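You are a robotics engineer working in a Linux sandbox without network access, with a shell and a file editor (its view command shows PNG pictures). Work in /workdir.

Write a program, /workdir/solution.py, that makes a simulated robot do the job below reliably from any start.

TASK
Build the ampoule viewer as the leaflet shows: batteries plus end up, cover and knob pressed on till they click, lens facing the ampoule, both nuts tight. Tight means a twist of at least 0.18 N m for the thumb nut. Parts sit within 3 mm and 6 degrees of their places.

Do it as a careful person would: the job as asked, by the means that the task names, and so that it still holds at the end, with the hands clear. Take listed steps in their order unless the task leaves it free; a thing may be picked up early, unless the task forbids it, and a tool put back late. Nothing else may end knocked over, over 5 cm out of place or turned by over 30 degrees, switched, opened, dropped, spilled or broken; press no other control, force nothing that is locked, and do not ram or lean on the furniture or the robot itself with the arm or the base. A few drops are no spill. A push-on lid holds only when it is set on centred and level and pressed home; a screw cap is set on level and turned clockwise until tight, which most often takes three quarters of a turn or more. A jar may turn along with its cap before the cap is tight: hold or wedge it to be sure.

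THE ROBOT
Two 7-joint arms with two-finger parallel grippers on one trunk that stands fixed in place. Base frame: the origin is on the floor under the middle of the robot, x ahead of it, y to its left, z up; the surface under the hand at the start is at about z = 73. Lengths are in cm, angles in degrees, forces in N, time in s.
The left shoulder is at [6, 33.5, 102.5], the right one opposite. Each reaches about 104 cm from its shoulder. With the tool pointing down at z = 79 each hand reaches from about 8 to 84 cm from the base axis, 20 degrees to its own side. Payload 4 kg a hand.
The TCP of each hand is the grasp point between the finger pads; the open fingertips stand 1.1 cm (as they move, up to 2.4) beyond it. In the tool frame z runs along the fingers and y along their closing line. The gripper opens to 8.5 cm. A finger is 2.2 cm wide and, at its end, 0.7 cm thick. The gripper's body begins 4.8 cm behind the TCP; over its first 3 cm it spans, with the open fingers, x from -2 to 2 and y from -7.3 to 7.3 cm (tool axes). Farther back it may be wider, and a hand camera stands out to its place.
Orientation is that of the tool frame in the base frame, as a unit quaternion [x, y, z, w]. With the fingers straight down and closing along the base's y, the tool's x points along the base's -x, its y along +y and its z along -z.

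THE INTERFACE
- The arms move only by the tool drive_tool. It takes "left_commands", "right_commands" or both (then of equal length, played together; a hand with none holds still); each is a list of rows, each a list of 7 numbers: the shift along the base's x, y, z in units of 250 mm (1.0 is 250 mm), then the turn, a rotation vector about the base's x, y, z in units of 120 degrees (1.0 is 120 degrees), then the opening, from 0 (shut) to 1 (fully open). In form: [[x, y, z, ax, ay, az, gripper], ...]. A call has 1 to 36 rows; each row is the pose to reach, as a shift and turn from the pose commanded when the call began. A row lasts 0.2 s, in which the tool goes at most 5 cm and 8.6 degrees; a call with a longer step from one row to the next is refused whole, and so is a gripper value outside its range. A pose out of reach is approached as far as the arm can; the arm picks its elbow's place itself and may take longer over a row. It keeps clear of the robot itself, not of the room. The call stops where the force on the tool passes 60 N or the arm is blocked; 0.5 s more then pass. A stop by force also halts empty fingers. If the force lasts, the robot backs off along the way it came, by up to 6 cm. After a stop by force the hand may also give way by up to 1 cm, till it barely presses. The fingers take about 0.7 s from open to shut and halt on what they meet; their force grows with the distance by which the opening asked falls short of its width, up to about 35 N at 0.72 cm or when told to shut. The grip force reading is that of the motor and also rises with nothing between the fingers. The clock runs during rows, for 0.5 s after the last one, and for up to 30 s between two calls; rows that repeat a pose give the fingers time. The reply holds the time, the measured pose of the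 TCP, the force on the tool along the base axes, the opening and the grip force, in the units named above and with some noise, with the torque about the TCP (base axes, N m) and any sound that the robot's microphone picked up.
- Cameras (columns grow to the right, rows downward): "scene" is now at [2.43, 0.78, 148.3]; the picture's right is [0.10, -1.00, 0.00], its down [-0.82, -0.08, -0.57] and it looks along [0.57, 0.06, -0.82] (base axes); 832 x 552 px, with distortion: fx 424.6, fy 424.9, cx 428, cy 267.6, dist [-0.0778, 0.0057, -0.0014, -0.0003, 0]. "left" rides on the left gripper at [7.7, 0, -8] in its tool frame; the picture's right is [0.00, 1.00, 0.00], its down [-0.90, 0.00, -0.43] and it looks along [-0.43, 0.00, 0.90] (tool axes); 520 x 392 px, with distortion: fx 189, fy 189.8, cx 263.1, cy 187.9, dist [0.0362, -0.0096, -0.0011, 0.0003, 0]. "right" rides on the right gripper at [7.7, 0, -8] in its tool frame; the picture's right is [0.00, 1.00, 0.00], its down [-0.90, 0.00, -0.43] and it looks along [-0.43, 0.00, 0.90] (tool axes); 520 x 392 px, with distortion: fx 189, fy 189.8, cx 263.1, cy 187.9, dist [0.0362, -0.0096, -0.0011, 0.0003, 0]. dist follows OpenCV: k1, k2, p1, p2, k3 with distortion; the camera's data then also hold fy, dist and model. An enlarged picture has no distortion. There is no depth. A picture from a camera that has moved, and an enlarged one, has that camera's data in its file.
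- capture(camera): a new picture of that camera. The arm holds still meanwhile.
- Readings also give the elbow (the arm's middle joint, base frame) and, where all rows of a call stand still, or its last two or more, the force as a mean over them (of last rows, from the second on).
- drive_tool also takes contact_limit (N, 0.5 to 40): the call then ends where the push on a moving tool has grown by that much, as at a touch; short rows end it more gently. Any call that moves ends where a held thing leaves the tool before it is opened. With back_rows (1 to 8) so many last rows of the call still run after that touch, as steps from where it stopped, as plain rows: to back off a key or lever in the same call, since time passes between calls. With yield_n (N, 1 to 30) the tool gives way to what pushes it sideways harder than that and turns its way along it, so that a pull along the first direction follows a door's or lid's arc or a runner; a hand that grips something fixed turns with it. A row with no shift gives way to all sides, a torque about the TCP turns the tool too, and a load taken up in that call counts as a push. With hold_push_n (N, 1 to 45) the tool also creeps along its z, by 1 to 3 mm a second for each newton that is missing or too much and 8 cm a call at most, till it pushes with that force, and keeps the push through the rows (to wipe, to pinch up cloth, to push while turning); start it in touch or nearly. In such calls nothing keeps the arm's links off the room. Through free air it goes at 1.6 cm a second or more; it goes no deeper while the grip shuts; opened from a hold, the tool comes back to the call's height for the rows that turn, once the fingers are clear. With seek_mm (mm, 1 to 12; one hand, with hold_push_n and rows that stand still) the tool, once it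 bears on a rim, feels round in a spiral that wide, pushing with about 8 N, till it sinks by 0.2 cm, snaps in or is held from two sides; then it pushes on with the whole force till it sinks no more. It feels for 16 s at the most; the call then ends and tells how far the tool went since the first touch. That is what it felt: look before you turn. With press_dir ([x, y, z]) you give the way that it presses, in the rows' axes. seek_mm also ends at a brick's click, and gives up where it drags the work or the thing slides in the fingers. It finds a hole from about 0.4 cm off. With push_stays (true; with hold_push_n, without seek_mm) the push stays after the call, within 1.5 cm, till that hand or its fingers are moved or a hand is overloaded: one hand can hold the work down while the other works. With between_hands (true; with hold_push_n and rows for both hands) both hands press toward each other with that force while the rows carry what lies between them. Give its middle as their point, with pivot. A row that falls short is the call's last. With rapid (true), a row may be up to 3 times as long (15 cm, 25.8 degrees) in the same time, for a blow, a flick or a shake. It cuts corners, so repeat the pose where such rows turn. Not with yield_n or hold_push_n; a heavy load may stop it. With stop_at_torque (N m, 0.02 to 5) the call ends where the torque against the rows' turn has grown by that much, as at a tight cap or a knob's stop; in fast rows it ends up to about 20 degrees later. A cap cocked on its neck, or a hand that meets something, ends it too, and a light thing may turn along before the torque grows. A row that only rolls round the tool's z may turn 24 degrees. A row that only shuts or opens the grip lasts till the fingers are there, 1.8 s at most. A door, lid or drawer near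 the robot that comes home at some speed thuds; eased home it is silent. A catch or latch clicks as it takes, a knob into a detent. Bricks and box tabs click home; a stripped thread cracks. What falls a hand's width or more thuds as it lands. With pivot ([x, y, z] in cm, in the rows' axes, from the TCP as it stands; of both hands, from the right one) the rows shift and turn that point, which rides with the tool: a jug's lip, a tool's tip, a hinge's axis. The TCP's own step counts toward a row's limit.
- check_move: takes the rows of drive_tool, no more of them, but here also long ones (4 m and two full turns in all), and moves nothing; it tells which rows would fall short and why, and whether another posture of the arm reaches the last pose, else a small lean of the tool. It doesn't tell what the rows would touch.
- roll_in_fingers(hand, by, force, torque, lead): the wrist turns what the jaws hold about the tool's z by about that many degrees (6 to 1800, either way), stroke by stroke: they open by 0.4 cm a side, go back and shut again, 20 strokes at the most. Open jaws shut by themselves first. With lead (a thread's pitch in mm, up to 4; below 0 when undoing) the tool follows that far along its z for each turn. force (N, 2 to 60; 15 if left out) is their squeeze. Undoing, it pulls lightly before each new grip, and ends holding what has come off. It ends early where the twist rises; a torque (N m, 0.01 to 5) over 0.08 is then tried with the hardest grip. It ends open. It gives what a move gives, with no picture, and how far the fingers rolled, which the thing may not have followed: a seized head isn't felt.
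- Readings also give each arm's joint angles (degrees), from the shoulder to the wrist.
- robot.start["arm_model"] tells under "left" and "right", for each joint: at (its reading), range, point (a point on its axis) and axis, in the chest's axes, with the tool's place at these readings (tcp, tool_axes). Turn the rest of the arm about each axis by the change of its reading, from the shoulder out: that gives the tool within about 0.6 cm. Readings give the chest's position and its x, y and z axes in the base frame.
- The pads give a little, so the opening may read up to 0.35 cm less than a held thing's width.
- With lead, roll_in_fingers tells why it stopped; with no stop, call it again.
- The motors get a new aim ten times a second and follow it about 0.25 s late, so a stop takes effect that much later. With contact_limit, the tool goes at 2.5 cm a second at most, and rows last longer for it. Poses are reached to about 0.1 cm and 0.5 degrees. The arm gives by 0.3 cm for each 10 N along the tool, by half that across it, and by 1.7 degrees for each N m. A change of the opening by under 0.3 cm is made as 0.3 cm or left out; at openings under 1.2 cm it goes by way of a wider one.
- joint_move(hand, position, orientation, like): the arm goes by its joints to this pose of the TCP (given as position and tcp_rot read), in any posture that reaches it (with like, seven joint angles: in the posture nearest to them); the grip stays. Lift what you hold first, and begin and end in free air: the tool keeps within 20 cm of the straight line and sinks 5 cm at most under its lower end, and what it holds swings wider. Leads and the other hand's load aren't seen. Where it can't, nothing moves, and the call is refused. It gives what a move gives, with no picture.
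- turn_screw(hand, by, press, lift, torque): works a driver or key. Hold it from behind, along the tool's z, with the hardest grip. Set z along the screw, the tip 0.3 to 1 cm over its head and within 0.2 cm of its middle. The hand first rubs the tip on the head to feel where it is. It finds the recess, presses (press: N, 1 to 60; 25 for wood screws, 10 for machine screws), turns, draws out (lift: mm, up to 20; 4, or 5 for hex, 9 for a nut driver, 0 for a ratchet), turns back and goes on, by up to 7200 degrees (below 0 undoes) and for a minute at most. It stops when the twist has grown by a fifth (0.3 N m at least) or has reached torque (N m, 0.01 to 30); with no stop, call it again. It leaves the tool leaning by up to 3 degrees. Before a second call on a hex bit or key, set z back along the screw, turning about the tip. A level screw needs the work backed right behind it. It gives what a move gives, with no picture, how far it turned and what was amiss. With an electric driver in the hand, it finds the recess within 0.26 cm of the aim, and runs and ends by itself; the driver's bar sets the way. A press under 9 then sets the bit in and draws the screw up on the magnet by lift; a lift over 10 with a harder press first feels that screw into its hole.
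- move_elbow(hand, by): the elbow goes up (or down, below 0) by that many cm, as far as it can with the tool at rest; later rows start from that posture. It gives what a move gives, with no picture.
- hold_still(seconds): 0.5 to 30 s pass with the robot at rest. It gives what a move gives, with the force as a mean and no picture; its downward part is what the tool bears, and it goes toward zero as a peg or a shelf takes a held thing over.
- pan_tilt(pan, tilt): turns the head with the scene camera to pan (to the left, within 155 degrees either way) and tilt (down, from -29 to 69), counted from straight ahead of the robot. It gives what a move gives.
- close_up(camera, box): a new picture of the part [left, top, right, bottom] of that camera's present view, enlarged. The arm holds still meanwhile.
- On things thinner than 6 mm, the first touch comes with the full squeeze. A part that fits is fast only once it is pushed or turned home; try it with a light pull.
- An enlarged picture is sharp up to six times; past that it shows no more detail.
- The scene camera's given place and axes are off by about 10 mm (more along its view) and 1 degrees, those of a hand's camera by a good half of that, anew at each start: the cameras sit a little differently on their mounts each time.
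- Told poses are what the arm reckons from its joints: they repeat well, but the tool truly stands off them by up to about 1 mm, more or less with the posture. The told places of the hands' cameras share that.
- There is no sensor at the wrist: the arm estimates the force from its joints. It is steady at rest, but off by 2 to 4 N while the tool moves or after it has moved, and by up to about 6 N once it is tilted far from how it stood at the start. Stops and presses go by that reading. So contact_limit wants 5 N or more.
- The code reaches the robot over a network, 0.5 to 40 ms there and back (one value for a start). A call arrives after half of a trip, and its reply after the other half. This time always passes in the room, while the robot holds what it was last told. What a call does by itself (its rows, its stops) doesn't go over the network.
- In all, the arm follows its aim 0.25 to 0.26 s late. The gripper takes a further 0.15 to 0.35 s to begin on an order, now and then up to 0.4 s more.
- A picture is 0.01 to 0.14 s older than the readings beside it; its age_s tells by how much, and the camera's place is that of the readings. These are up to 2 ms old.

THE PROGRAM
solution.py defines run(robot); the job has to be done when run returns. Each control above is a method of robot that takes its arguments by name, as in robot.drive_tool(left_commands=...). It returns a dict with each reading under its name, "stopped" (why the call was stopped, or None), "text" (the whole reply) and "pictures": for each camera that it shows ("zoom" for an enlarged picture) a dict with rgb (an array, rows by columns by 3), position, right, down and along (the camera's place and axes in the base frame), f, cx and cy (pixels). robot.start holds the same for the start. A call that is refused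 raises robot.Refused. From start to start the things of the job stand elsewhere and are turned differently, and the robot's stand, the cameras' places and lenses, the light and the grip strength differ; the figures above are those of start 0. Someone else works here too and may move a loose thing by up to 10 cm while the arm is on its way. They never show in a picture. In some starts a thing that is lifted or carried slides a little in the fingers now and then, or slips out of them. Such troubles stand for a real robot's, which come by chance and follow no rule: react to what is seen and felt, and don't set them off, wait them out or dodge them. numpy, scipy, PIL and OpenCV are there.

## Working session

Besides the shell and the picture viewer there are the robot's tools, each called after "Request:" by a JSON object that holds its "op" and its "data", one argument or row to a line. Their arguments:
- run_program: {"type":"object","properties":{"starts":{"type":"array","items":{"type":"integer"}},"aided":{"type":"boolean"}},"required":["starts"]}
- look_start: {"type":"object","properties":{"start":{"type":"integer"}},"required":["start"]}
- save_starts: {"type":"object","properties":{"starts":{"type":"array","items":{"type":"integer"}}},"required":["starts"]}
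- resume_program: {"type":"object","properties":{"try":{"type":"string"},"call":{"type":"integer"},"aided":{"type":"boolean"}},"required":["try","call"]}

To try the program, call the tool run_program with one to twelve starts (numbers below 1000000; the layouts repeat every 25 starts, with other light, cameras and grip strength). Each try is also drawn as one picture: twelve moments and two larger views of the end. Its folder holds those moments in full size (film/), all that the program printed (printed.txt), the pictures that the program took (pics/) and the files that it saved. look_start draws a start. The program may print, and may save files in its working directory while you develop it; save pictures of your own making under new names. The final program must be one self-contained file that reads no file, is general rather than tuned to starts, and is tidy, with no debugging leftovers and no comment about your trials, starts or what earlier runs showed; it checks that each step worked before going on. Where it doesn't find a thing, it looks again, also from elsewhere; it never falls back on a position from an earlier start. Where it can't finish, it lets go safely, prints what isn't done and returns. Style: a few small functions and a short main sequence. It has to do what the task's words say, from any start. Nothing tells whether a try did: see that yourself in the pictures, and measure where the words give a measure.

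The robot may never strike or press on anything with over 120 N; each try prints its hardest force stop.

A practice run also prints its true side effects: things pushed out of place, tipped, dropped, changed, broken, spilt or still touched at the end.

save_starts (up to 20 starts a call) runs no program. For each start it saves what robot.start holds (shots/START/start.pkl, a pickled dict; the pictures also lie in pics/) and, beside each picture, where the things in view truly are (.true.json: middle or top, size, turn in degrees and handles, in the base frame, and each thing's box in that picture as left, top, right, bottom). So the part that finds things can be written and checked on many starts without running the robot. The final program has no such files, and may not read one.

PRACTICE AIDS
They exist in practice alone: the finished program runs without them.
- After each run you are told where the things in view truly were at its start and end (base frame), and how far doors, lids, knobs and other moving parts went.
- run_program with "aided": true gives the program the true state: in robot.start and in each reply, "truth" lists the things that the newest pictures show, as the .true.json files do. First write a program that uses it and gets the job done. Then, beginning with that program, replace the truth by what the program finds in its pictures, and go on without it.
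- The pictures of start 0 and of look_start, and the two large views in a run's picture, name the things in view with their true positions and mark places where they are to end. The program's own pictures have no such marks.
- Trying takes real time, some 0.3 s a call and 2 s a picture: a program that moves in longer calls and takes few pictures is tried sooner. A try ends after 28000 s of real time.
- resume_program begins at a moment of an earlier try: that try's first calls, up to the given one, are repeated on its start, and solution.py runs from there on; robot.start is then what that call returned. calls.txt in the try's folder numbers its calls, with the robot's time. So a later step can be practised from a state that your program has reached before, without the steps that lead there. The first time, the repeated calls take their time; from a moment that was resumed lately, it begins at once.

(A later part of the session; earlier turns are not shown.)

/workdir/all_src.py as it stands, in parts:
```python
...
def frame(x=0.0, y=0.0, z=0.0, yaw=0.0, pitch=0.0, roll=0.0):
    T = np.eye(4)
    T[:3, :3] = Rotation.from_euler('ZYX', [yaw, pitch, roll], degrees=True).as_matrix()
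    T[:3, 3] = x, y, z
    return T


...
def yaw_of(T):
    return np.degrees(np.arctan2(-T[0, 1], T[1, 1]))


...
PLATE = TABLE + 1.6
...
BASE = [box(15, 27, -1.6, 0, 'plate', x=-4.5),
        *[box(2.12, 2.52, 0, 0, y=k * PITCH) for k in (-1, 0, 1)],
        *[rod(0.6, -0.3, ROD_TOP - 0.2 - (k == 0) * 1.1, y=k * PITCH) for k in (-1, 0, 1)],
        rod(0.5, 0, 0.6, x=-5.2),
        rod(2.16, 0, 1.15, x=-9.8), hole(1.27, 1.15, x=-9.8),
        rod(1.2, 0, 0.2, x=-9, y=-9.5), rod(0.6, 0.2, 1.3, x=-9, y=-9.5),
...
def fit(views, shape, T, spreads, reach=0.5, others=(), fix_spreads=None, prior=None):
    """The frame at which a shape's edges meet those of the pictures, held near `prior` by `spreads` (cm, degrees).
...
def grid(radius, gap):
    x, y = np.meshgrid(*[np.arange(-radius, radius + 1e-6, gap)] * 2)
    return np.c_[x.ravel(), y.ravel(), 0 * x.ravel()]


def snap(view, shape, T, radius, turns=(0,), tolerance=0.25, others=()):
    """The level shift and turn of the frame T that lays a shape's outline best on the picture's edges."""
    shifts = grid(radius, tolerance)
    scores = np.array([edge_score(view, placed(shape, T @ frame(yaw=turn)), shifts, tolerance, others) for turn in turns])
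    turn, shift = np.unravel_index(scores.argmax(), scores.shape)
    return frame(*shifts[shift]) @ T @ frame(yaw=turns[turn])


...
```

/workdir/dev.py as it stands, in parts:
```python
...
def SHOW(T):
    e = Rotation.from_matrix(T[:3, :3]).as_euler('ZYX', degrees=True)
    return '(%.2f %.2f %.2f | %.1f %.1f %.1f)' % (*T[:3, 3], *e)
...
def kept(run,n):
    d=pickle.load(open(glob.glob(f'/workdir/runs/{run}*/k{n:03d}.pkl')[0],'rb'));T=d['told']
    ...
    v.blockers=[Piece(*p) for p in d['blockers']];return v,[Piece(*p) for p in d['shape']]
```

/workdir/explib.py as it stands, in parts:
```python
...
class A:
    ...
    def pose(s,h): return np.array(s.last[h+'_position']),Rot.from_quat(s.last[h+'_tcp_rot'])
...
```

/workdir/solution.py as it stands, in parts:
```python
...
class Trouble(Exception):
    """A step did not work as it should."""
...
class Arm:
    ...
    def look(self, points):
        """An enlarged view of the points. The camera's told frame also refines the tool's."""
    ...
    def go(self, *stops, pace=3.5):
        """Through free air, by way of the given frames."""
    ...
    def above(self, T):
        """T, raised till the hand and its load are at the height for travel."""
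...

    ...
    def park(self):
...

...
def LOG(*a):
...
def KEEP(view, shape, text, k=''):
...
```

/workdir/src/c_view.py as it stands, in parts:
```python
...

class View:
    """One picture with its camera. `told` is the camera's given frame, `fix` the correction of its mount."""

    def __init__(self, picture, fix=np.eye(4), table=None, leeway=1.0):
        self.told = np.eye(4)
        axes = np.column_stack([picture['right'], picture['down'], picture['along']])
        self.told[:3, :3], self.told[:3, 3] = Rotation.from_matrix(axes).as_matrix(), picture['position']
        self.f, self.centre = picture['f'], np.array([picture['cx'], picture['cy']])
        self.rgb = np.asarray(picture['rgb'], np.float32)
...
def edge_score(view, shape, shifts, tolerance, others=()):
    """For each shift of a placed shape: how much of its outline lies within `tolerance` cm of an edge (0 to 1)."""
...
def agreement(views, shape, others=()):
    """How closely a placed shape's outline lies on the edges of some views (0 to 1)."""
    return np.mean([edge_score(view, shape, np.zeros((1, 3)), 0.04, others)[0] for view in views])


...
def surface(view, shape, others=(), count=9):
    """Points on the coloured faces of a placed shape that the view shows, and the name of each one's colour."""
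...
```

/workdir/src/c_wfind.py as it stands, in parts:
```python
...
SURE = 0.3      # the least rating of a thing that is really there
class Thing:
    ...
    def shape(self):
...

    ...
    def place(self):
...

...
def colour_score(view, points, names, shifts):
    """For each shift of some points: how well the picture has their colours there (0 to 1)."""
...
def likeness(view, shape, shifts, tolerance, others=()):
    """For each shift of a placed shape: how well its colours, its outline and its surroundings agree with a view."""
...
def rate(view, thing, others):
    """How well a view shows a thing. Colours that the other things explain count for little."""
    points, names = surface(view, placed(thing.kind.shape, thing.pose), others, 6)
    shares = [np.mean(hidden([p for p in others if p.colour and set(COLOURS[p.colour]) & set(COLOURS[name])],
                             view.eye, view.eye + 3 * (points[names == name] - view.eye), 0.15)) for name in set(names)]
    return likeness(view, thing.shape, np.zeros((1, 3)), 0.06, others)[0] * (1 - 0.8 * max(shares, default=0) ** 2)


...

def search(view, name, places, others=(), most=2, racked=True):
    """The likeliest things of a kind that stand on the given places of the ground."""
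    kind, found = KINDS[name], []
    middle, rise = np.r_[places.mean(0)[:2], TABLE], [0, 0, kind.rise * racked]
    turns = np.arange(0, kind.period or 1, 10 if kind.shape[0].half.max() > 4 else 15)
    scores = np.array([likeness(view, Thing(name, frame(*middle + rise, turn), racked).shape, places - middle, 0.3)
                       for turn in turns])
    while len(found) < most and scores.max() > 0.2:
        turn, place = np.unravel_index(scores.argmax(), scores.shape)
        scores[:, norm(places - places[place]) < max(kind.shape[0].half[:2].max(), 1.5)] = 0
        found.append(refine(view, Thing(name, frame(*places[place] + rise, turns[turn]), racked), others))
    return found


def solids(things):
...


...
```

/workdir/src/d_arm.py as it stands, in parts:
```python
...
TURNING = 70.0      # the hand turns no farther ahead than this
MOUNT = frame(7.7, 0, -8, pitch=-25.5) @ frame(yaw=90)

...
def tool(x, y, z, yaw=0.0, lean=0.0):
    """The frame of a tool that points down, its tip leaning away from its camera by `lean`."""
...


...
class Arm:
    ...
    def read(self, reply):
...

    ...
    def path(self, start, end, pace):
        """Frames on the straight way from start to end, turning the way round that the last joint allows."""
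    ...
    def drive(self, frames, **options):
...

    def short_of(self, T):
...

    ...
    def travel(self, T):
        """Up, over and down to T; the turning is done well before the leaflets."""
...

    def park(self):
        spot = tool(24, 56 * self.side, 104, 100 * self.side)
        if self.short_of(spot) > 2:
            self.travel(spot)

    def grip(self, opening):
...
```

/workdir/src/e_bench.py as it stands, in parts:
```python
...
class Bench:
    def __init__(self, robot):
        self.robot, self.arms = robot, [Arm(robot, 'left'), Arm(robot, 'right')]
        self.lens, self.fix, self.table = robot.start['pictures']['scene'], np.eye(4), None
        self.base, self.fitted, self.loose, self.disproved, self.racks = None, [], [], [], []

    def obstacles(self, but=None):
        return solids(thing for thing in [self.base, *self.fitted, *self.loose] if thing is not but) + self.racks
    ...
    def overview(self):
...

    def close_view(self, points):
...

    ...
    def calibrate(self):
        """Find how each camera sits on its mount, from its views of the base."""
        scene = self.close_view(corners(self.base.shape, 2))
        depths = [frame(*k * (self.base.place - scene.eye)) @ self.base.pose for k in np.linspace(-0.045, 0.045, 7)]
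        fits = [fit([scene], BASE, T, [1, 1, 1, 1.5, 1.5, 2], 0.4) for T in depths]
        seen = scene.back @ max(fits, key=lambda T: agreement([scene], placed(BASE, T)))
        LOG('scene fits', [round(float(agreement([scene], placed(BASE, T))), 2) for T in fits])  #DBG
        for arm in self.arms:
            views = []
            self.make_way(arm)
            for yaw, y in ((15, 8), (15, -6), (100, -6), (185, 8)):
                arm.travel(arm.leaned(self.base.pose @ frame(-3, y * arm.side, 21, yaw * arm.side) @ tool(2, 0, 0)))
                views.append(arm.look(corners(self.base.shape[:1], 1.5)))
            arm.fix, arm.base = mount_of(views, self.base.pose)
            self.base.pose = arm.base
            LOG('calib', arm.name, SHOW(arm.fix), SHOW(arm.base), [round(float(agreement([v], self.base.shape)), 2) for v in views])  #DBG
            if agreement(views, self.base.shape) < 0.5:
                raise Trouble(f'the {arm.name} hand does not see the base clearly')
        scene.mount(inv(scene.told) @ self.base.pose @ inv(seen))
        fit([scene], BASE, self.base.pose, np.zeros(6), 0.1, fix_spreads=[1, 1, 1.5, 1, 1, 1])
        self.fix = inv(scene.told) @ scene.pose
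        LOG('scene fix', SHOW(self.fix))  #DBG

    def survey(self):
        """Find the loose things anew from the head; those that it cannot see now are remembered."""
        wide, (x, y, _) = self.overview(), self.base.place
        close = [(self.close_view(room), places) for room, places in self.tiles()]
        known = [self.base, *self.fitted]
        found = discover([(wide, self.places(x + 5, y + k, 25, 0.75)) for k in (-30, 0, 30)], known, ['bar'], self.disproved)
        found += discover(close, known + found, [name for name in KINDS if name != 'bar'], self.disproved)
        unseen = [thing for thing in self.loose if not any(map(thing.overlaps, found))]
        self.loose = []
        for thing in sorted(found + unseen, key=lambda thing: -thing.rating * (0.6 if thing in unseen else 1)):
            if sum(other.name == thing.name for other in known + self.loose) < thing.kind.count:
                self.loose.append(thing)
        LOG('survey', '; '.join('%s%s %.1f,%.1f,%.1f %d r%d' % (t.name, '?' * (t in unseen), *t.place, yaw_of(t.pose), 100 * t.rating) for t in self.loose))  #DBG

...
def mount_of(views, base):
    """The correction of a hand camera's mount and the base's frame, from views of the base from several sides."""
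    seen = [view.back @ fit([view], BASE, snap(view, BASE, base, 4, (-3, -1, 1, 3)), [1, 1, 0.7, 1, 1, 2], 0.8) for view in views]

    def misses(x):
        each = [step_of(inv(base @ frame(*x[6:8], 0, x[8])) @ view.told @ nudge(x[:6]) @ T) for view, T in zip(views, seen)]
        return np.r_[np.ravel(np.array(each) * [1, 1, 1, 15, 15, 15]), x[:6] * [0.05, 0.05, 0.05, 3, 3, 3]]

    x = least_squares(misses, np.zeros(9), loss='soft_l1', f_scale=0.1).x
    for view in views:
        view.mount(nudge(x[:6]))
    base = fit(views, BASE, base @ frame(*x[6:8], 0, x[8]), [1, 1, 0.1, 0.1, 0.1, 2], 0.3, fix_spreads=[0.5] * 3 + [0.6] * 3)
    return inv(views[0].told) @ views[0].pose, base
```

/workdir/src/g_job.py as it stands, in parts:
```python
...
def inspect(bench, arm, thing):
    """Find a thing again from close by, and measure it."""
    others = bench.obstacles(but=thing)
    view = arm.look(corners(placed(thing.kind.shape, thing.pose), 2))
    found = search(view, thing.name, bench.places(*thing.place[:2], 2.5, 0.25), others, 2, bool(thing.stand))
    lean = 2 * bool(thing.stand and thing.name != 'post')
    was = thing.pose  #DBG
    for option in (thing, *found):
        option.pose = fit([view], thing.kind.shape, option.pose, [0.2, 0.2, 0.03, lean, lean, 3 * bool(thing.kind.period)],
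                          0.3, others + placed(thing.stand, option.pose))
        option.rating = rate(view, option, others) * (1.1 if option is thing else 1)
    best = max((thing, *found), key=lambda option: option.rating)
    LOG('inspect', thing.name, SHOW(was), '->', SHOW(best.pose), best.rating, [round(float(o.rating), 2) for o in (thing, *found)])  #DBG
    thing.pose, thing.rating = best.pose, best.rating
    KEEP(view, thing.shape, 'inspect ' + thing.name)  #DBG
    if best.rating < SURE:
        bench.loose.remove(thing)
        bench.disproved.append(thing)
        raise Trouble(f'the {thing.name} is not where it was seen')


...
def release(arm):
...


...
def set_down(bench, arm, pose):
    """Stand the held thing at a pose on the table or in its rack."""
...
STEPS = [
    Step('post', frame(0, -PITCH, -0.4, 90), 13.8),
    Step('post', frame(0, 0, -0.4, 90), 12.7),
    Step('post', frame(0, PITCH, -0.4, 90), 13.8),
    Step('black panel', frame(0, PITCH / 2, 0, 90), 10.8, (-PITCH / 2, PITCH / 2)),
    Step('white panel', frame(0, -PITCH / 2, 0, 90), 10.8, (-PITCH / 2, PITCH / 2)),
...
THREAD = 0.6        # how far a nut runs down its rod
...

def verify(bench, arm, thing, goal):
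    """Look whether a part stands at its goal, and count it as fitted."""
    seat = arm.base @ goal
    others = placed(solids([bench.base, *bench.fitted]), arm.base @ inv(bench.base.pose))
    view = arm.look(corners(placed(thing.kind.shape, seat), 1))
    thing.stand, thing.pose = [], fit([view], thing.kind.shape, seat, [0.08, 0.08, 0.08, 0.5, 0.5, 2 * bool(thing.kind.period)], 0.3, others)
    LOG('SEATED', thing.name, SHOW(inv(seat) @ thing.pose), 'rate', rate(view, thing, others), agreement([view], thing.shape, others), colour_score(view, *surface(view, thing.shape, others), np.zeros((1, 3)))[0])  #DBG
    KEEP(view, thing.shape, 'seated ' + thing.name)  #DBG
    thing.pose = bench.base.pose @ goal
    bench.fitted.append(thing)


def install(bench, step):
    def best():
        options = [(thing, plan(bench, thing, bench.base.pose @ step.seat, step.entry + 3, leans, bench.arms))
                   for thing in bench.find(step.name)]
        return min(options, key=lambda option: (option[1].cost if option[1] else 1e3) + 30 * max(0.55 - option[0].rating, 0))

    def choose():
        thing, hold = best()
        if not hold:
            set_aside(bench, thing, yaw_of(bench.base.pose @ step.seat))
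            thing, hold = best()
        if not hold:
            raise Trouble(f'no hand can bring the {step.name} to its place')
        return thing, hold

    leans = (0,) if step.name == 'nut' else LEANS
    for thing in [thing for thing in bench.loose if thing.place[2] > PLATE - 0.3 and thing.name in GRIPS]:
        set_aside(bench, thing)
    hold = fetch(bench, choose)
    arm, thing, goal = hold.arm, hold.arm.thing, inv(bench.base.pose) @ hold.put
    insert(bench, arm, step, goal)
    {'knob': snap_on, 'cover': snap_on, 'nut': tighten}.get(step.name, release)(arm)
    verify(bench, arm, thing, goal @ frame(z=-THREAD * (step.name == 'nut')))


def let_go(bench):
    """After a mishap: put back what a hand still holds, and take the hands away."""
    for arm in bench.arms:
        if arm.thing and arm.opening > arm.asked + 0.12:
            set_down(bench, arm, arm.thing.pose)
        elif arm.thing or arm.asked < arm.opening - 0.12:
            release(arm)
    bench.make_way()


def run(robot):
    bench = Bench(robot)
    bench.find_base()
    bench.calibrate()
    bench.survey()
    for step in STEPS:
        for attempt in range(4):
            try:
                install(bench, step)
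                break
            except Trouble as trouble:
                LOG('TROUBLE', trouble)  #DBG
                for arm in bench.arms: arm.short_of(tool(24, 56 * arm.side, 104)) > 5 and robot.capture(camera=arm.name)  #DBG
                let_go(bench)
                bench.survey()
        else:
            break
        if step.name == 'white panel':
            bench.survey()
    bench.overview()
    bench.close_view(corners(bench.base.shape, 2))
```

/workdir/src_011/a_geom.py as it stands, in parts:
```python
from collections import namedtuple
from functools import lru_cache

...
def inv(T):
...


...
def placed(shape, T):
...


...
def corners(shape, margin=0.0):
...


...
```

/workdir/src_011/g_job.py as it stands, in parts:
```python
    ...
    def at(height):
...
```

```bash
cd /workdir; cp -r src src_013; python3 - <<'E'
import re
def sub(f,a,b):
    s=open(f).read(); assert s.count(a)==1,(f,a,s.count(a)); open(f,'w').write(s.replace(a,b))
f='src/c_wfind.py'
sub(f,"def search(view, name, places, others=(), most=2, racked=True):","def search(view, name, places, others=(), most=2, racked=True, tolerance=0.3):")
sub(f,"    turns = np.arange(0, kind.period or 1, 10 if kind.shape[0].half.max() > 4 else 15)\n","    turns = np.arange(0, kind.period or 1, 10 if kind.shape[0].half.max() > 4 else 15)\n")
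sub(f,"places - middle, 0.3)","places - middle, tolerance)")
f='src/d_arm.py'
sub(f,'''        spot = tool(24, 56 * self.side, 104, 100 * self.side)
        if self.short_of(spot) > 2:
            self.travel(spot)
''','''        """Out of the way and out of the head's view, in a posture that leaves all joints room."""
        spot = tool(26, 70 * self.side, 104, 110 * self.side)
        try:
            if self.short_of(spot) > 2:
                self.travel(spot)
        except Trouble:
            self.drive(self.path(self.pose, frame(z=max(104 - self.pose[2, 3], 1)) @ self.pose, 2))
        if self.short_of(spot) > 2 or np.abs(np.subtract(self.reply[self.name + '_joint angles'], RESTING)).max() > 90:
            self.read(self.robot.joint_move(hand=self.name, position=spot[:3, 3].tolist(), like=RESTING,
                                            orientation=Rotation.from_matrix(spot[:3, :3]).as_quat().tolist()))
''')
sub(f,"MOUNT = frame(7.7","RESTING = [-65, 15, -10, 90, 5, 75, 125]      # joint angles\nMOUNT = frame(7.7")
f='src/e_bench.py'
sub(f,'''np.linspace(-0.045, 0.045, 7)]
        fits = [fit([scene], BASE, T, [1, 1, 1, 1.5, 1.5, 2], 0.4) for T in depths]''','''np.linspace(-0.06, 0.045, 8)]
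        fits = [fit([scene], BASE, snap(scene, BASE, T, 1.5, (-2, -1, 0, 1, 2), 0.15), [1, 1, 1, 1.5, 1.5, 2], 0.3) for T in depths]''')
sub(f,'''    seen = [view.back @ fit([view], BASE, snap(''','''    base = frame(*base[:2, 3], PLATE, yaw_of(base))
    seen = [view.back @ fit([view], BASE, snap(''')
sub(f,"[1, 1, 0.1, 0.1, 0.1, 2], 0.3, fix","[1, 1, 0.02, 0.1, 0.1, 2], 0.3, fix")
f='src/g_job.py'
sub(f,"2.5, 0.25), others, 2, bool(thing.stand))","2.5, 0.2), others, 3, bool(thing.stand), 0.15)")
sub(f,"arm.short_of(tool(24, 56 * arm.side, 104))","arm.short_of(tool(26, 70 * arm.side, 104))")
E
cat > t14.py <<'E'
exec(open('/workdir/dev.py').read())
for f in sorted(glob.glob('/workdir/runs/013*/k*inspect_post.jpg')):
    run=f.split('/')[-2];n=int(f.split('/')[-1][1:4])
    v,sh=kept(run,n);c=sh[0].at[:3,3]
    t=time.time()
    pl=grid(2.5,.2)+[c[0]+.3,c[1]-.2,73]
    print(run,n,SHOW(sh[0].at),[(SHOW(t.pose),round(float(t.rating),2)) for t in search(v,'post',pl,[],3,True,.15)],round(time.time()-t,1))
E
python3 t14.py; W=200 ./l.sh 013 | grep -E "==|calib|SEATED|SLID"
```

```text
013_start1 31 (57.95 28.18 79.36 | 103.6 0.0 -0.0) [('(57.94 28.16 73.80 | 103.6 0.0 -0.0)', 0.68), ('(56.76 29.33 73.80 | 162.5 -0.0 -0.0)', 0.28), ('(59.61 27.94 73.80 | -2.4 -0.0 -0.0)', 0.29)] 0.7
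013_start1 49 (56.62 33.68 79.39 | 103.5 -0.0 -0.0) [('(56.62 33.66 73.80 | 103.2 0.0 -0.0)', 0.61), ('(55.84 34.93 73.80 | 134.3 0.0 -0.0)', 0.31), ('(58.21 33.60 73.80 | 3.4 -0.0 -0.0)', 0.34)] 0.6
013_start1 67 (59.23 22.73 79.40 | 103.0 -0.0 -0.0) [('(59.23 22.71 73.80 | 102.7 0.0 -0.0)', 0.63), ('(59.07 20.88 73.80 | 69.4 -0.0 0.0)', 0.24), ('(59.94 24.07 73.80 | 51.5 0.0 0.0)', 0.2)] 0.5
013_start4 31 (39.32 34.81 79.37 | 111.3 -0.0 0.0) [('(39.32 34.80 73.80 | 111.2 0.0 0.0)', 0.7), ('(37.91 35.49 73.80 | 164.4 0.0 0.0)', 0.28), ('(40.93 34.17 73.80 | 0.1 -0.0 -0.0)', 0.31)] 0.6
013_start4 49 (41.31 29.61 79.39 | 110.5 -0.0 0.0) [('(41.31 29.60 73.80 | 110.3 -0.0 0.0)', 0.6), ('(40.91 31.02 73.80 | 96.2 0.0 -0.0)', 0.36), ('(39.24 31.46 73.80 | 159.3 0.0 -0.0)', 0.22)] 0.6
013_start4 67 (43.31 24.32 79.39 | 110.1 -0.0 -0.0) [('(43.31 24.36 73.80 | 110.2 -0.0 -0.0)', 0.61), ('(42.81 25.59 73.80 | 114.6 0.0 -0.0)', 0.26), ('(44.90 24.56 73.80 | 11.8 -0.0 0.0)', 0.24)] 0.5
013_start9 32 (40.89 28.99 79.37 | 79.2 -0.0 -0.0) [('(40.87 28.97 73.80 | 79.0 0.0 0.0)', 0.74), ('(41.58 30.42 73.80 | 149.0 -0.0 -0.0)', 0.45), ('(39.42 28.22 73.80 | 126.7 0.0 0.0)', 0.26)] 0.6
013_start9 50 (39.12 24.42 79.40 | 118.7 0.0 -0.0) [('(39.85 23.48 73.80 | 79.3 -0.0 0.0)', 0.45), ('(39.41 25.04 73.80 | 114.8 0.0 -0.0)', 0.28), ('(41.04 26.26 73.80 | 164.4 0.0 -0.0)', 0.19)] 0.6
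013_start9 61 (38.78 17.96 79.40 | 79.0 -0.0 0.0) [('(38.78 17.96 73.80 | 79.0 -0.0 0.0)', 0.67), ('(38.92 19.24 73.80 | 92.8 0.0 -0.0)', 0.2), ('(40.32 18.17 73.80 | -4.4 0.0 0.0)', 0.21)] 0.6
013_start9 79 (67.99 17.99 79.40 | -3.3 -0.0 0.0) [('(66.10 18.00 73.80 | 163.4 -0.0 -0.0)', 0.21), ('(67.00 20.10 73.80 | 123.8 0.0 -0.0)', 0.22), ('(68.02 18.00 73.80 | -3.0 -0.0 0.0)', 0.22)] 0.5
013_start9 107 (39.82 23.48 79.39 | 78.3 -0.0 0.0) [('(39.82 23.47 73.80 | 78.3 0.0 0.0)', 0.68), ('(40.71 21.95 73.80 | 148.9 -0.0 -0.0)', 0.34), ('(40.37 24.87 73.80 | 99.1 -0.0 0.0)', 0.26)] 0.6
== /workdir/runs/013_start1/log.txt
[12] calib left (-0.55 -0.00 -0.56 | 0.3 -0.6 -0.1) (58.82 2.61 74.59 | -0.1 0.0 0.0) [0.73, 0.74, 0.8, 0.78]
[21] calib right (-0.49 0.30 0.05 | -0.2 0.3 0.2) (58.83 2.79 74.59 | 0.2 -0.0 0.1) [0.72, 0.68, 0.72, 0.81]
[47] SEATED post (0.03 0.02 -0.00 | -0.3 0.1 0.0) rate 0.507 0.64 1.0
[65] SEATED post (0.00 0.04 -0.04 | -0.3 -0.0 0.0) rate 0.498 0.633 1.0
[83] SEATED post (0.03 -0.06 -0.03 | 0.1 0.2 0.0) rate 0.555 0.66 1.0
[102] SEATED black panel (0.00 0.02 0.00 | -0.4 0.0 -0.2) rate 0.497 0.739 1.0
[122] SEATED white panel (0.00 0.02 0.00 | -0.4 0.0 -0.2) rate 0.709 0.704 1.0
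[148] SEATED battery (-0.07 0.02 -0.02 | 0.0 -0.2 -0.0) rate 0.608 0.791 1.0
[181] SEATED battery (0.10 0.04 -0.35 | -0.0 1.2 -0.2) rate 0.71 0.877 1.0
[190] hold knob firm (-0.05 0.03 0.08 | 0.0 -1.0 -0.4) slid (-0.45 0.02 0.31 | -0.0 4.8 -0.8) [0.81 0.9 ] SLID
[202] SEATED knob (0.07 0.02 -0.14 | -0.0 -0.9 0.1) rate 0.927 0.895 1.0
[222] SEATED cover (0.02 0.01 -0.13 | 0.2 0.6 0.1) rate 0.377 0.93 1.0
[240] SEATED stalk (-0.01 0.04 0.01 | 0.0 0.1 0.0) rate 0.488 0.614 1.0
[609] SEATED cup (-0.05 -0.02 0.02 | -0.0 -0.2 0.0) rate 0.843 0.813 1.0
[627] SEATED ampoule (0.03 0.03 -0.00 | 0.0 -0.8 -0.1) rate 0.658 0.761 0.951
[644] SEATED lens (-0.02 0.02 -0.00 | 0.3 -0.0 0.1) rate 0.892 0.857 1.0
[664] SEATED bar (0.00 0.10 -0.00 | -0.0 -0.1 -0.1) rate 0.787 0.889 0.9
[704] SEATED nut (0.08 0.07 -0.08 | -0.0 0.0 -0.0) rate 0.755 0.932 1.0
== /workdir/runs/013_start27/log.txt
    bench.calibrate()
  File "solution.py", line 778, in calibrate
== /workdir/runs/013_start4/log.txt
[12] calib left (-0.29 -0.00 0.29 | 0.7 0.1 -0.0) (58.83 2.62 74.61 | -0.0 0.1 0.1) [0.68, 0.7, 0.8, 0.78]
[21] calib right (0.27 0.06 0.30 | -0.2 1.2 0.0) (58.92 2.56 74.62 | 0.2 -0.0 0.1) [0.72, 0.67, 0.73, 0.81]
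[47] SEATED post (0.04 -0.00 -0.05 | -0.3 0.1 -0.0) rate 0.536 0.649 1.0
[65] SEATED post (0.01 -0.02 -0.04 | 0.1 0.1 -0.0) rate 0.438 0.583 1.0
[83] SEATED post (-0.00 0.01 0.01 | 0.3 0.0 -0.0) rate 0.473 0.579 1.0
[102] SEATED black panel (-0.00 -0.01 0.01 | 0.3 0.0 0.0) rate 0.84 0.882 1.0
[122] SEATED white panel (0.00 0.02 0.00 | -0.4 0.0 -0.2) rate 0.978 0.996 1.0
[148] SEATED battery (-0.13 0.03 -0.04 | 0.0 -0.4 -0.3) rate 0.497 0.634 1.0
[183] SEATED battery (0.03 0.03 -0.32 | -0.0 1.0 -0.1) rate 0.702 0.893 1.0
[201] SEATED knob (0.01 -0.02 -0.11 | -0.0 -0.7 0.2) rate 0.93 0.905 1.0
[221] SEATED cover (-0.01 0.04 -0.14 | -0.5 0.3 -0.0) rate 0.333 0.879 1.0
[238] SEATED stalk (-0.04 0.06 0.01 | 0.0 -0.1 -0.0) rate 0.584 0.713 1.0
[630] SEATED cup (-0.06 0.00 0.03 | 0.0 -0.2 -0.0) rate 0.857 0.824 1.0
[648] SEATED ampoule (0.05 0.05 -0.02 | 0.0 -0.6 -0.1) rate 0.621 0.704 0.946
[665] SEATED lens (-0.08 0.05 -0.02 | 0.3 -0.1 -0.0) rate 0.747 0.731 1.0
[685] SEATED bar (0.00 0.06 -0.00 | -0.0 -0.1 -0.1) rate 0.75 0.905 0.825
[706] SEATED nut (0.02 0.04 -0.07 | -0.0 -0.3 0.3) rate 0.679 0.879 0.92
[728] SEATED nut (-0.05 -0.07 -0.05 | 0.0 0.3 0.0) rate 0.593 0.949 1.0
== /workdir/runs/013_start9/log.txt
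[13] calib left (0.34 -0.28 1.05 | 0.5 0.7 -0.6) (58.77 12.43 74.64 | 0.1 0.1 -0.0) [0.71, 0.75, 0.79, 0.84]
[22] calib right (-0.11 0.74 -0.72 | -0.2 -0.2 0.0) (58.75 12.44 74.77 | 0.2 0.1 0.0) [0.76, 0.71, 0.76, 0.84]
[48] SEATED post (0.03 -0.01 -0.06 | -1.8 0.1 0.1) rate 0.524 0.639 1.0
[77] SEATED post (-0.02 0.05 -0.03 | -1.2 0.0 0.1) rate 0.499 0.625 1.0
[123] SEATED post (0.00 0.00 -0.04 | 1.0 0.1 0.1) rate 0.465 0.612 1.0
[142] SEATED black panel (0.00 -0.03 0.00 | 0.0 -0.0 0.2) rate 0.782 0.77 1.0
[161] SEATED white panel (0.00 0.02 -0.00 | -0.1 0.0 -0.1) rate 0.83 0.835 1.0
[177] hold battery firm (0.10 -0.01 0.01 | -0.0 -0.3 0.2) slid (-0.08 -0.01 0.30 | 0.0 0.1 0.2) [0.66 0.8 ] SLID
[187] SEATED battery (-0.07 0.01 -0.03 | -0.0 0.1 -0.4) rate 0.479 0.632 1.0
[205] SEATED battery (0.12 -0.01 -0.31 | 0.0 1.2 0.1) rate 0.707 0.893 1.0
[214] hold knob firm (-0.01 -0.02 -0.00 | -0.0 -0.6 0.0) slid (-0.35 -0.01 0.16 | 0.0 5.1 0.3) [0.77 0.88] SLID
[224] SEATED knob (0.03 0.00 -0.12 | 0.0 -0.7 -0.1) rate 0.92 0.893 1.0
[243] SEATED cover (0.03 0.04 -0.09 | 0.3 0.4 -0.0) rate 0.312 0.817 1.0
[261] SEATED stalk (0.02 0.02 -0.01 | 0.0 0.2 0.0) rate 0.497 0.616 1.0
[297] SEATED cup (0.01 -0.06 0.02 | -0.0 0.1 -0.0) rate 0.871 0.843 1.0
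[315] SEATED ampoule (0.05 -0.02 -0.02 | -0.0 -0.4 0.0) rate 0.573 0.768 0.785
[333] SEATED lens (0.00 -0.01 0.02 | -0.0 0.2 0.0) rate 0.87 0.869 1.0
[352] SEATED bar (0.01 0.07 -0.00 | 0.0 -0.1 -0.1) rate 0.759 0.945 0.801
[373] SEATED nut (0.07 0.05 -0.08 | 0.0 -0.1 -0.0) rate 0.718 0.929 1.0
[395] SEATED nut (-0.04 -0.02 -0.02 | -0.0 0.4 -0.0) rate 0.504 0.95 1.0
```

```bash
cd /workdir; python3 - <<'E'
def sub(f,a,b):
    s=open(f).read(); assert s.count(a)==1,(f,a,s.count(a)); open(f,'w').write(s.replace(a,b))
f='src/g_job.py'
s=open(f).read()
a=s.index('def verify('); b=s.index('def install(')
s=s[:a]+'''def verify(bench, arm, thing, goal):
    """Look whether a part stands at its goal, if need be from a second place, and count it as fitted."""
    seat, shape = arm.base @ goal, thing.kind.shape
    others = placed(solids([bench.base, *bench.fitted]), arm.base @ inv(bench.base.pose))
    for _ in range(2):
        view = arm.look(corners(placed(shape, seat), 1))
        seen = placed(shape, fit([view], shape, seat, [0.08, 0.08, 0.08, 0.5, 0.5, 2 * bool(thing.kind.period)], 0.3, others))
        rating = agreement([view], seen, others) * colour_score(view, *surface(view, seen, others), STILL)[0]
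        LOG('SEATED', thing.name, SHOW(inv(seat @ shape[0].at) @ seen[0].at), 'rate', rating)  #DBG
        KEEP(view, seen, 'seated ' + thing.name)  #DBG
        if rating > SURE:
            thing.stand, thing.pose = [], bench.base.pose @ goal
            return bench.fitted.append(thing)
        arm.go(arm.above(frame(z=3) @ arm.pose))
    raise Trouble(f'the {thing.name} is not to be seen in its place')


'''+s[b:]
a=s.index('def let_go(')
s=s[:a]+'''def let_go(bench):
    """After a mishap: put back what a hand still holds, and take the hands away."""
    bench.stale = True
    for arm in bench.arms:
        arm.short_of(tool(26, 70 * arm.side, 104)) > 5 and bench.robot.capture(camera=arm.name)  #DBG
        with suppress(Trouble, bench.robot.Refused):
            if arm.thing and arm.opening > arm.asked + 0.12:
                set_down(bench, arm, arm.thing.pose)
        with suppress(Trouble, bench.robot.Refused):
            if arm.thing or arm.asked < arm.opening - 0.12:
                release(arm)
        with suppress(Trouble, bench.robot.Refused):
            arm.park()


def persist(bench, job, *details):
    """Do a job, beginning it anew after a mishap; tells whether it got done."""
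    for _ in range(5):
        try:
            job(bench, *details)
            return True
        except (Trouble, bench.robot.Refused) as trouble:
            print(f'Trouble: {trouble}.')
            LOG('TROUBLE', trouble)  #DBG
            let_go(bench)
    return False


def run(robot):
    bench, steps = Bench(robot), list(STEPS)
    if persist(bench, Bench.find_base) and persist(bench, Bench.calibrate):
        while steps and persist(bench, install, steps[0]):
            steps.pop(0)
    let_go(bench)
    print('Not fitted: ' + ', '.join(step.name for step in steps) if steps else 'The viewer is built.')
    bench.overview()  #DBG
    bench.close_view(corners(bench.base.shape, 2))  #DBG
'''
open(f,'w').write(s)
sub(f,'''    for thing in [thing for thing in bench.loose if thing.place[2] > PLATE - 0.3''','''    if bench.stale:
        bench.survey()
    for thing in [thing for thing in bench.loose if thing.place[2] > PLATE - 0.3''')
sub(f,'''goal @ frame(z=-THREAD * (step.name == 'nut')))
''','''goal @ frame(z=-THREAD * (step.name == 'nut')))
    bench.stale = step.name == 'white panel'      # the last of the tall things that may have hidden others
''')
f='src/e_bench.py'
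sub(f,"= None, [], [], [], []\n","= None, [], [], [], []\n        self.stale = True\n")
sub(f,"        self.loose = []\n","        self.loose, self.stale = [], False\n")
f='src/a_geom.py'
sub(f,"from functools","from contextlib import suppress\nfrom functools")
f='src/c_view.py'
sub(f,"class View:","STILL = np.zeros((1, 3))      # a list of shifts that holds no other than none\n\n\nclass View:")
sub(f,"edge_score(view, shape, np.zeros((1, 3)), 0.04","edge_score(view, shape, STILL, 0.04")
f='src/c_wfind.py'
sub(f,"likeness(view, thing.shape, np.zeros((1, 3)), 0.06","likeness(view, thing.shape, STILL, 0.06")
E
python3 build.py; python3 -m pyflakes solution.py 2>/dev/null | head
```

```text
(no output)
```

Request:
{"op": "run_program", "data": {
  "starts": [25,27,28,30,31,32]
}}

```text
start 25: the program ran to its end; ended at 1143 s after 393 calls; force stops 0; side effects: none; picture: runs/016_start25/film.png
truly, at the start (base frame, cm): grooved post middle [50.3, 37.9, 79.4], turned -92.0 degrees; grooved post middle [50.1, 32.3, 79.4], turned -92.0 degrees; grooved post middle [49.9, 26.7, 79.4], turned -92.0 degrees; black panel middle [69.9, 16.2, 79.1], turned -87.0 degrees; white panel middle [70.6, 3.0, 79.1], turned -87.0 degrees; lamp bar middle [70.5, 44.1, 73.8], turned 19.0 degrees; battery middle [65.9, 29.1, 75.5], turned 66.0 degrees; battery middle [35.6, 32.2, 75.5], turned -1.0 degrees; spinner cup middle [38.1, 3.2, 74.4], turned 62.0 degrees; lens stalk middle [61.6, -25.2, 75.0], turned 159.0 degrees; magnifying lens middle [53.9, 9.3, 77.9], turned -17.0 degrees; test ampoule middle [46.3, -21.1, 77.1], turned -69.0 degrees; thumb nut middle [56.6, -9.3, 73.7], turned -14.0 degrees; thumb nut middle [75.7, -7.7, 73.7], turned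 14.0 degrees; battery cover middle [61.5, -19.0, 74.4], turned -102.0 degrees; dimmer knob middle [67.5, -24.7, 73.9], turned -51.0 degrees
truly, at the end (base frame, cm): grooved post middle [58.8, 18.5, 79.8], turned -90.0 degrees; grooved post middle [58.8, 7.5, 79.8], turned -90.0 degrees; grooved post middle [58.8, -3.5, 79.8], turned -90.0 degrees; black panel middle [58.9, 13.1, 80.0], turned -90.0 degrees; white panel middle [58.9, 2.0, 80.0], turned -90.0 degrees; lamp bar middle [58.2, 7.4, 86.2], turned -90.0 degrees; spinner cup middle [53.6, 7.5, 76.0], turned 151.0 degrees; lens stalk middle [49.0, 7.5, 76.6], turned -172.0 degrees; magnifying lens middle [49.0, 7.5, 80.7], turned -89.0 degrees; test ampoule middle [53.5, 7.6, 79.4], turned -54.0 degrees; thumb nut middle [58.8, 18.5, 87.7], turned -34.0 degrees; thumb nut middle [58.8, -3.5, 87.7], turned -66.0 degrees; battery cover middle [49.8, 16.3, 78.8], turned -90.0 degrees; dimmer knob middle [49.8, -2.0, 75.7], turned 14.0 degrees; white order box inner wall middle [36.1, 78.0, 73.1], turned to 0.0 degrees (shut 90.0, open 0.0); white order box wall top middle [38.5, 78.0, 73.1], turned to -0.0 degrees (shut 90.0, open 0.0)
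truly, parts that move: white order box inner wall turns from 90 (shut) to 0 (open) degrees: 0 at the start, 0 to 0 on the way, 0 at the end; white order box wall top turns from 90 (shut) to 0 (open) degrees: -0 at the start, -0 to -0 on the way, -0 at the end
The viewer is built.

start 27: the program ran to its end; ended at 1322 s after 466 calls; force stops 0; side effects: none; picture: runs/016_start27/film.png
truly, at the start (base frame, cm): grooved post middle [36.1, 38.1, 79.4], turned -62.0 degrees; grooved post middle [38.7, 33.1, 79.4], turned -62.0 degrees; grooved post middle [41.4, 28.2, 79.4], turned -62.0 degrees; black panel middle [67.2, 16.0, 79.1], turned -94.0 degrees; white panel middle [66.2, 2.8, 79.1], turned -94.0 degrees; lamp bar middle [73.7, 40.8, 73.8], turned -87.0 degrees; battery middle [74.3, 18.8, 75.5], turned 130.0 degrees; battery middle [52.3, 29.6, 75.5], turned 106.0 degrees; spinner cup middle [74.5, 13.0, 74.4], turned 112.0 degrees; lens stalk middle [56.0, -8.6, 75.0], turned 78.0 degrees; magnifying lens middle [75.0, 1.2, 76.3], turned -91.0 degrees; test ampoule middle [53.8, -26.6, 77.1], turned -81.0 degrees; thumb nut middle [35.4, 9.8, 73.7], turned -71.0 degrees; thumb nut middle [32.0, -6.8, 73.7], turned -22.0 degrees; battery cover middle [70.6, -15.5, 74.4], turned -38.0 degrees; dimmer knob middle [45.1, -23.3, 73.9], turned -150.0 degrees
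truly, at the end (base frame, cm): grooved post middle [58.8, 18.5, 79.8], turned -90.0 degrees; grooved post middle [58.8, -3.5, 79.8], turned -90.0 degrees; grooved post middle [58.8, 7.5, 79.8], turned -90.0 degrees; black panel middle [58.8, 13.0, 80.0], turned -90.0 degrees; white panel middle [58.8, 2.1, 80.0], turned -90.0 degrees; lamp bar middle [58.2, 7.4, 86.2], turned -90.0 degrees; spinner cup middle [53.6, 7.5, 76.0], turned 84.0 degrees; lens stalk middle [49.0, 7.5, 76.6], turned 88.0 degrees; magnifying lens middle [49.0, 7.5, 80.7], turned -90.0 degrees; test ampoule middle [53.6, 7.6, 79.4], turned -51.0 degrees; thumb nut middle [58.8, 18.5, 87.7], turned -77.0 degrees; thumb nut middle [58.8, -3.5, 87.7], turned -44.0 degrees; battery cover middle [49.8, 16.3, 78.8], turned -90.0 degrees; dimmer knob middle [49.8, -2.0, 75.7], turned -136.0 degrees; white order box inner wall middle [36.1, 78.0, 73.1], turned to 0.0 degrees (shut 90.0, open 0.0); white order box wall top middle [38.5, 78.0, 73.1], turned to -0.0 degrees (shut 90.0, open 0.0)
truly, parts that move: white order box inner wall turns from 90 (shut) to 0 (open) degrees: 0 at the start, 0 to 0 on the way, 0 at the end; white order box wall top turns from 90 (shut) to 0 (open) degrees: -0 at the start, -0 to -0 on the way, -0 at the end
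Trouble: the left arm was held up on its way.
Trouble: the left arm was held up on its way.
Trouble: the left arm was held up on its way.
Trouble: the left arm was held up on its way.
The viewer is built.

start 28: the program ran to its end; ended at 929 s after 463 calls; force stops 0; side effects: none; picture: runs/016_start28/film.png
truly, at the start (base frame, cm): grooved post middle [54.4, 28.2, 79.4], turned -75.0 degrees; grooved post middle [55.9, 22.8, 79.4], turned -75.0 degrees; grooved post middle [57.4, 17.4, 79.4], turned -75.0 degrees; black panel middle [70.4, 7.8, 79.1], turned -86.0 degrees; white panel middle [71.4, -5.3, 79.1], turned -86.0 degrees; lamp bar middle [75.3, 31.6, 73.8], turned 158.0 degrees; battery middle [48.3, 4.5, 75.5], turned -86.0 degrees; battery middle [40.8, 11.0, 75.5], turned -150.0 degrees; spinner cup middle [63.3, -23.7, 74.4], turned 7.0 degrees; lens stalk middle [45.0, 8.2, 75.0], turned 17.0 degrees; magnifying lens middle [57.5, -11.8, 77.9], turned -150.0 degrees; test ampoule middle [53.8, -36.7, 77.1], turned -95.0 degrees; thumb nut middle [80.7, -18.8, 73.7], turned -18.0 degrees; thumb nut middle [33.3, -34.9, 73.7], turned -179.0 degrees; battery cover middle [40.5, -0.6, 74.4], turned 47.0 degrees; dimmer knob middle [71.6, -13.8, 73.9], turned -102.0 degrees
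truly, at the end (base frame, cm): grooved post middle [63.8, -2.4, 79.8], turned -90.0 degrees; grooved post middle [63.8, 8.5, 79.8], turned -90.0 degrees; grooved post middle [63.8, -13.5, 79.8], turned -90.0 degrees; black panel middle [63.7, 3.0, 80.0], turned -90.0 degrees; white panel middle [74.5, 4.8, 75.0], turned -135.0 degrees; lamp bar middle [75.3, 31.6, 73.8], turned 158.0 degrees; battery middle [48.3, 4.5, 75.5], turned -86.0 degrees; battery middle [40.8, 11.0, 75.5], turned -150.0 degrees; spinner cup middle [63.3, -23.7, 74.4], turned 7.0 degrees; lens stalk middle [45.0, 8.2, 75.0], turned 17.0 degrees; magnifying lens middle [41.7, -12.5, 76.3], turned -180.0 degrees; test ampoule middle [53.8, -36.7, 77.1], turned -95.0 degrees; thumb nut middle [80.7, -18.8, 73.7], turned -18.0 degrees; thumb nut middle [33.3, -34.9, 73.7], turned -179.0 degrees; battery cover middle [40.5, -0.6, 74.4], turned 47.0 degrees; dimmer knob middle [71.6, -13.8, 73.9], turned -102.0 degrees
Trouble: the white panel does not go home.
Trouble: the white panel is not where it was seen.
Trouble: no white panel is to be seen.
Trouble: no white panel is to be seen.
Trouble: no white panel is to be seen.
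Not fitted: white panel, battery, battery, knob, cover, stalk, cup, ampoule, lens, bar, nut, nut

start 30: the program ran to its end; ended at 1386 s after 526 calls; force stops 0; side effects: none; picture: runs/016_start30/film.png
truly, at the start (base frame, cm): grooved post middle [49.8, 30.2, 79.4], turned -67.0 degrees; grooved post middle [52.0, 25.0, 79.4], turned -67.0 degrees; grooved post middle [54.2, 19.9, 79.4], turned -67.0 degrees; black panel middle [67.3, 4.8, 79.1], turned -91.0 degrees; white panel middle [67.1, -8.4, 79.1], turned -91.0 degrees; lamp bar middle [67.4, 34.7, 73.8], turned 102.0 degrees; battery middle [39.3, 0.3, 75.5], turned -41.0 degrees; battery middle [58.5, 37.1, 75.5], turned -47.0 degrees; spinner cup middle [52.6, -24.6, 74.4], turned -60.0 degrees; lens stalk middle [74.1, -14.1, 75.0], turned 64.0 degrees; magnifying lens middle [44.5, -23.8, 76.3], turned -104.0 degrees; test ampoule middle [37.1, -27.3, 77.1], turned -99.0 degrees; thumb nut middle [72.1, -22.5, 73.7], turned 98.0 degrees; battery cover middle [74.1, -33.6, 74.4], turned -108.0 degrees; dimmer knob middle [75.3, 3.4, 73.9], turned -5.0 degrees; parts holder middle [38.0, -21.4, 74.5], turned -99.0 degrees
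truly, at the end (base frame, cm): grooved post middle [58.8, -8.5, 79.8], turned -90.0 degrees; grooved post middle [58.8, 2.5, 79.8], turned -89.0 degrees; grooved post middle [58.8, 13.6, 79.8], turned -90.0 degrees; black panel middle [58.8, 8.1, 79.9], turned -90.0 degrees; white panel middle [58.9, -3.1, 80.0], turned -90.0 degrees; lamp bar middle [58.2, 2.5, 86.2], turned -90.0 degrees; battery middle [49.9, 12.8, 77.3], turned -41.0 degrees; battery middle [49.9, 9.8, 77.3], turned -61.0 degrees; spinner cup middle [53.6, 2.5, 76.0], turned -30.0 degrees; lens stalk middle [49.0, 2.5, 76.6], turned 28.0 degrees; magnifying lens middle [49.1, 2.5, 80.7], turned -90.0 degrees; test ampoule middle [53.5, 2.5, 79.4], turned -70.0 degrees; thumb nut middle [58.8, 13.5, 87.7], turned 132.0 degrees; thumb nut middle [58.8, -8.5, 87.7], turned -86.0 degrees; battery cover middle [49.8, 11.3, 78.8], turned -90.0 degrees; dimmer knob middle [49.8, -7.0, 75.7], turned 34.0 degrees
truly, parts that move: white order box inner wall turns from 90 (shut) to 0 (open) degrees: 0 at the start, 0 to 0 on the way, 0 at the end; white order box wall top turns from 90 (shut) to 0 (open) degrees: -0 at the start, -0 to -0 on the way, -0 at the end; white order box front wall turns from 90 (shut) to 0 (open) degrees: -0 at the start, -0 to -0 on the way, -0 at the end; white order box right side turns from 90 (shut) to 0 (open) degrees: 0 at the start, 0 to 0 on the way, 0 at the end
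Trouble: the stalk is not where it was seen.
Trouble: the cup is not where it was seen.
Trouble: the right arm was held up on its way.
The viewer is built.

start 31: the program ran to its end; ended at 1015 s after 342 calls; force stops 0; side effects: none; picture: runs/016_start31/film.png
truly, at the start (base frame, cm): grooved post middle [48.5, 26.6, 79.4], turned -82.0 degrees; grooved post middle [49.3, 21.1, 79.4], turned -82.0 degrees; grooved post middle [50.1, 15.5, 79.4], turned -82.0 degrees; black panel middle [67.8, 1.6, 79.1], turned -87.0 degrees; white panel middle [68.5, -11.6, 79.1], turned -87.0 degrees; lamp bar middle [67.0, 22.4, 73.8], turned -69.0 degrees; battery middle [75.1, 3.0, 75.5], turned 176.0 degrees; battery middle [35.0, 13.3, 75.5], turned -87.0 degrees; spinner cup middle [49.6, -29.1, 74.4], turned 124.0 degrees; lens stalk middle [51.4, -36.6, 75.0], turned 16.0 degrees; magnifying lens middle [43.1, -32.6, 76.3], turned -46.0 degrees; test ampoule middle [57.2, -31.9, 77.1], turned -94.0 degrees; thumb nut middle [38.8, -3.4, 73.7], turned 47.0 degrees; thumb nut middle [34.7, -24.0, 73.7], turned 18.0 degrees; battery cover middle [70.6, -23.8, 74.4], turned -179.0 degrees; dimmer knob middle [47.2, -21.4, 73.9], turned -54.0 degrees
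truly, at the end (base frame, cm): grooved post middle [58.8, -2.5, 79.8], turned -90.0 degrees; grooved post middle [58.8, 8.5, 79.8], turned -90.0 degrees; grooved post middle [58.8, -13.5, 79.8], turned -90.0 degrees; black panel middle [58.7, 3.1, 80.0], turned -90.0 degrees; white panel middle [58.7, -8.0, 80.0], turned -90.0 degrees; lamp bar middle [58.1, -2.4, 86.2], turned -90.0 degrees; battery middle [49.8, 7.8, 77.3], turned -102.0 degrees; spinner cup middle [53.6, -2.5, 76.0], turned -176.0 degrees; lens stalk middle [49.0, -2.5, 76.6], turned 61.0 degrees; magnifying lens middle [49.0, -2.5, 80.7], turned -90.0 degrees; test ampoule middle [53.5, -2.5, 79.4], turned -80.0 degrees; thumb nut middle [58.8, 8.5, 87.7], turned 9.0 degrees; thumb nut middle [58.8, -13.5, 87.7], turned -16.0 degrees; battery cover middle [49.8, 6.3, 78.8], turned -90.0 degrees; dimmer knob middle [49.8, -12.0, 75.7], turned -40.0 degrees; white order box inner wall middle [36.1, 68.0, 73.1], turned to 0.0 degrees (shut 90.0, open 0.0)
truly, parts that move: white order box inner wall turns from 90 (shut) to 0 (open) degrees: 0 at the start, 0 to 0 on the way, 0 at the end
The viewer is built.

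start 32: the program ran to its end; ended at 556 s after 237 calls; force stops 0; side effects: none; picture: runs/016_start32/film.png
truly, at the start (base frame, cm): grooved post middle [44.9, 24.6, 79.4], turned -58.0 degrees; grooved post middle [47.9, 19.9, 79.4], turned -58.0 degrees; grooved post middle [50.9, 15.1, 79.4], turned -58.0 degrees; black panel middle [71.9, -9.4, 79.1], turned -94.0 degrees; white panel middle [71.0, -22.5, 79.1], turned -94.0 degrees; lamp bar middle [80.3, 31.1, 73.8], turned 5.0 degrees; battery middle [74.9, 11.7, 75.5], turned -46.0 degrees; battery middle [40.5, 0.8, 75.5], turned 136.0 degrees; spinner cup middle [67.7, -39.2, 74.4], turned -1.0 degrees; lens stalk middle [47.8, -12.5, 75.0], turned 132.0 degrees; magnifying lens middle [48.9, -37.6, 76.3], turned 109.0 degrees; test ampoule middle [58.1, -38.2, 77.1], turned -87.0 degrees; thumb nut middle [63.7, -21.7, 73.7], turned -83.0 degrees; thumb nut middle [48.5, -22.6, 73.7], turned 79.0 degrees; battery cover middle [77.9, -37.5, 74.4], turned -58.0 degrees; dimmer knob middle [48.1, 1.0, 73.9], turned -29.0 degrees
truly, at the end (base frame, cm): grooved post middle [63.8, 8.5, 79.8], turned -90.0 degrees; grooved post middle [63.8, -2.5, 79.8], turned -89.0 degrees; grooved post middle [63.8, -13.5, 79.8], turned -90.0 degrees; black panel middle [63.8, 3.0, 80.0], turned -89.0 degrees; white panel middle [63.9, -8.0, 80.0], turned -90.0 degrees; lamp bar middle [80.3, 31.1, 73.8], turned 5.0 degrees; battery middle [72.4, 3.4, 75.5], turned -51.0 degrees; battery middle [54.9, 7.8, 77.3], turned 136.0 degrees; spinner cup middle [67.7, -39.2, 74.4], turned -1.0 degrees; lens stalk middle [47.8, -12.5, 75.0], turned 132.0 degrees; magnifying lens middle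 [48.9, -37.6, 76.3], turned 109.0 degrees; test ampoule middle [58.1, -38.2, 77.1], turned -87.0 degrees; thumb nut middle [63.7, -21.7, 73.7], turned -83.0 degrees; thumb nut middle [48.5, -22.6, 73.7], turned 79.0 degrees; battery cover middle [77.9, -37.5, 74.4], turned -58.0 degrees; dimmer knob middle [48.1, 1.0, 73.9], turned -29.0 degrees
Trouble: the fingers missed the battery.
Trouble: the battery is not where it was seen.
Trouble: the battery is not where it was seen.
Trouble: the battery is not where it was seen.
Trouble: the battery is not where it was seen.
Not fitted: battery, knob, cover, stalk, cup, ampoule, lens, bar, nut, nut
```

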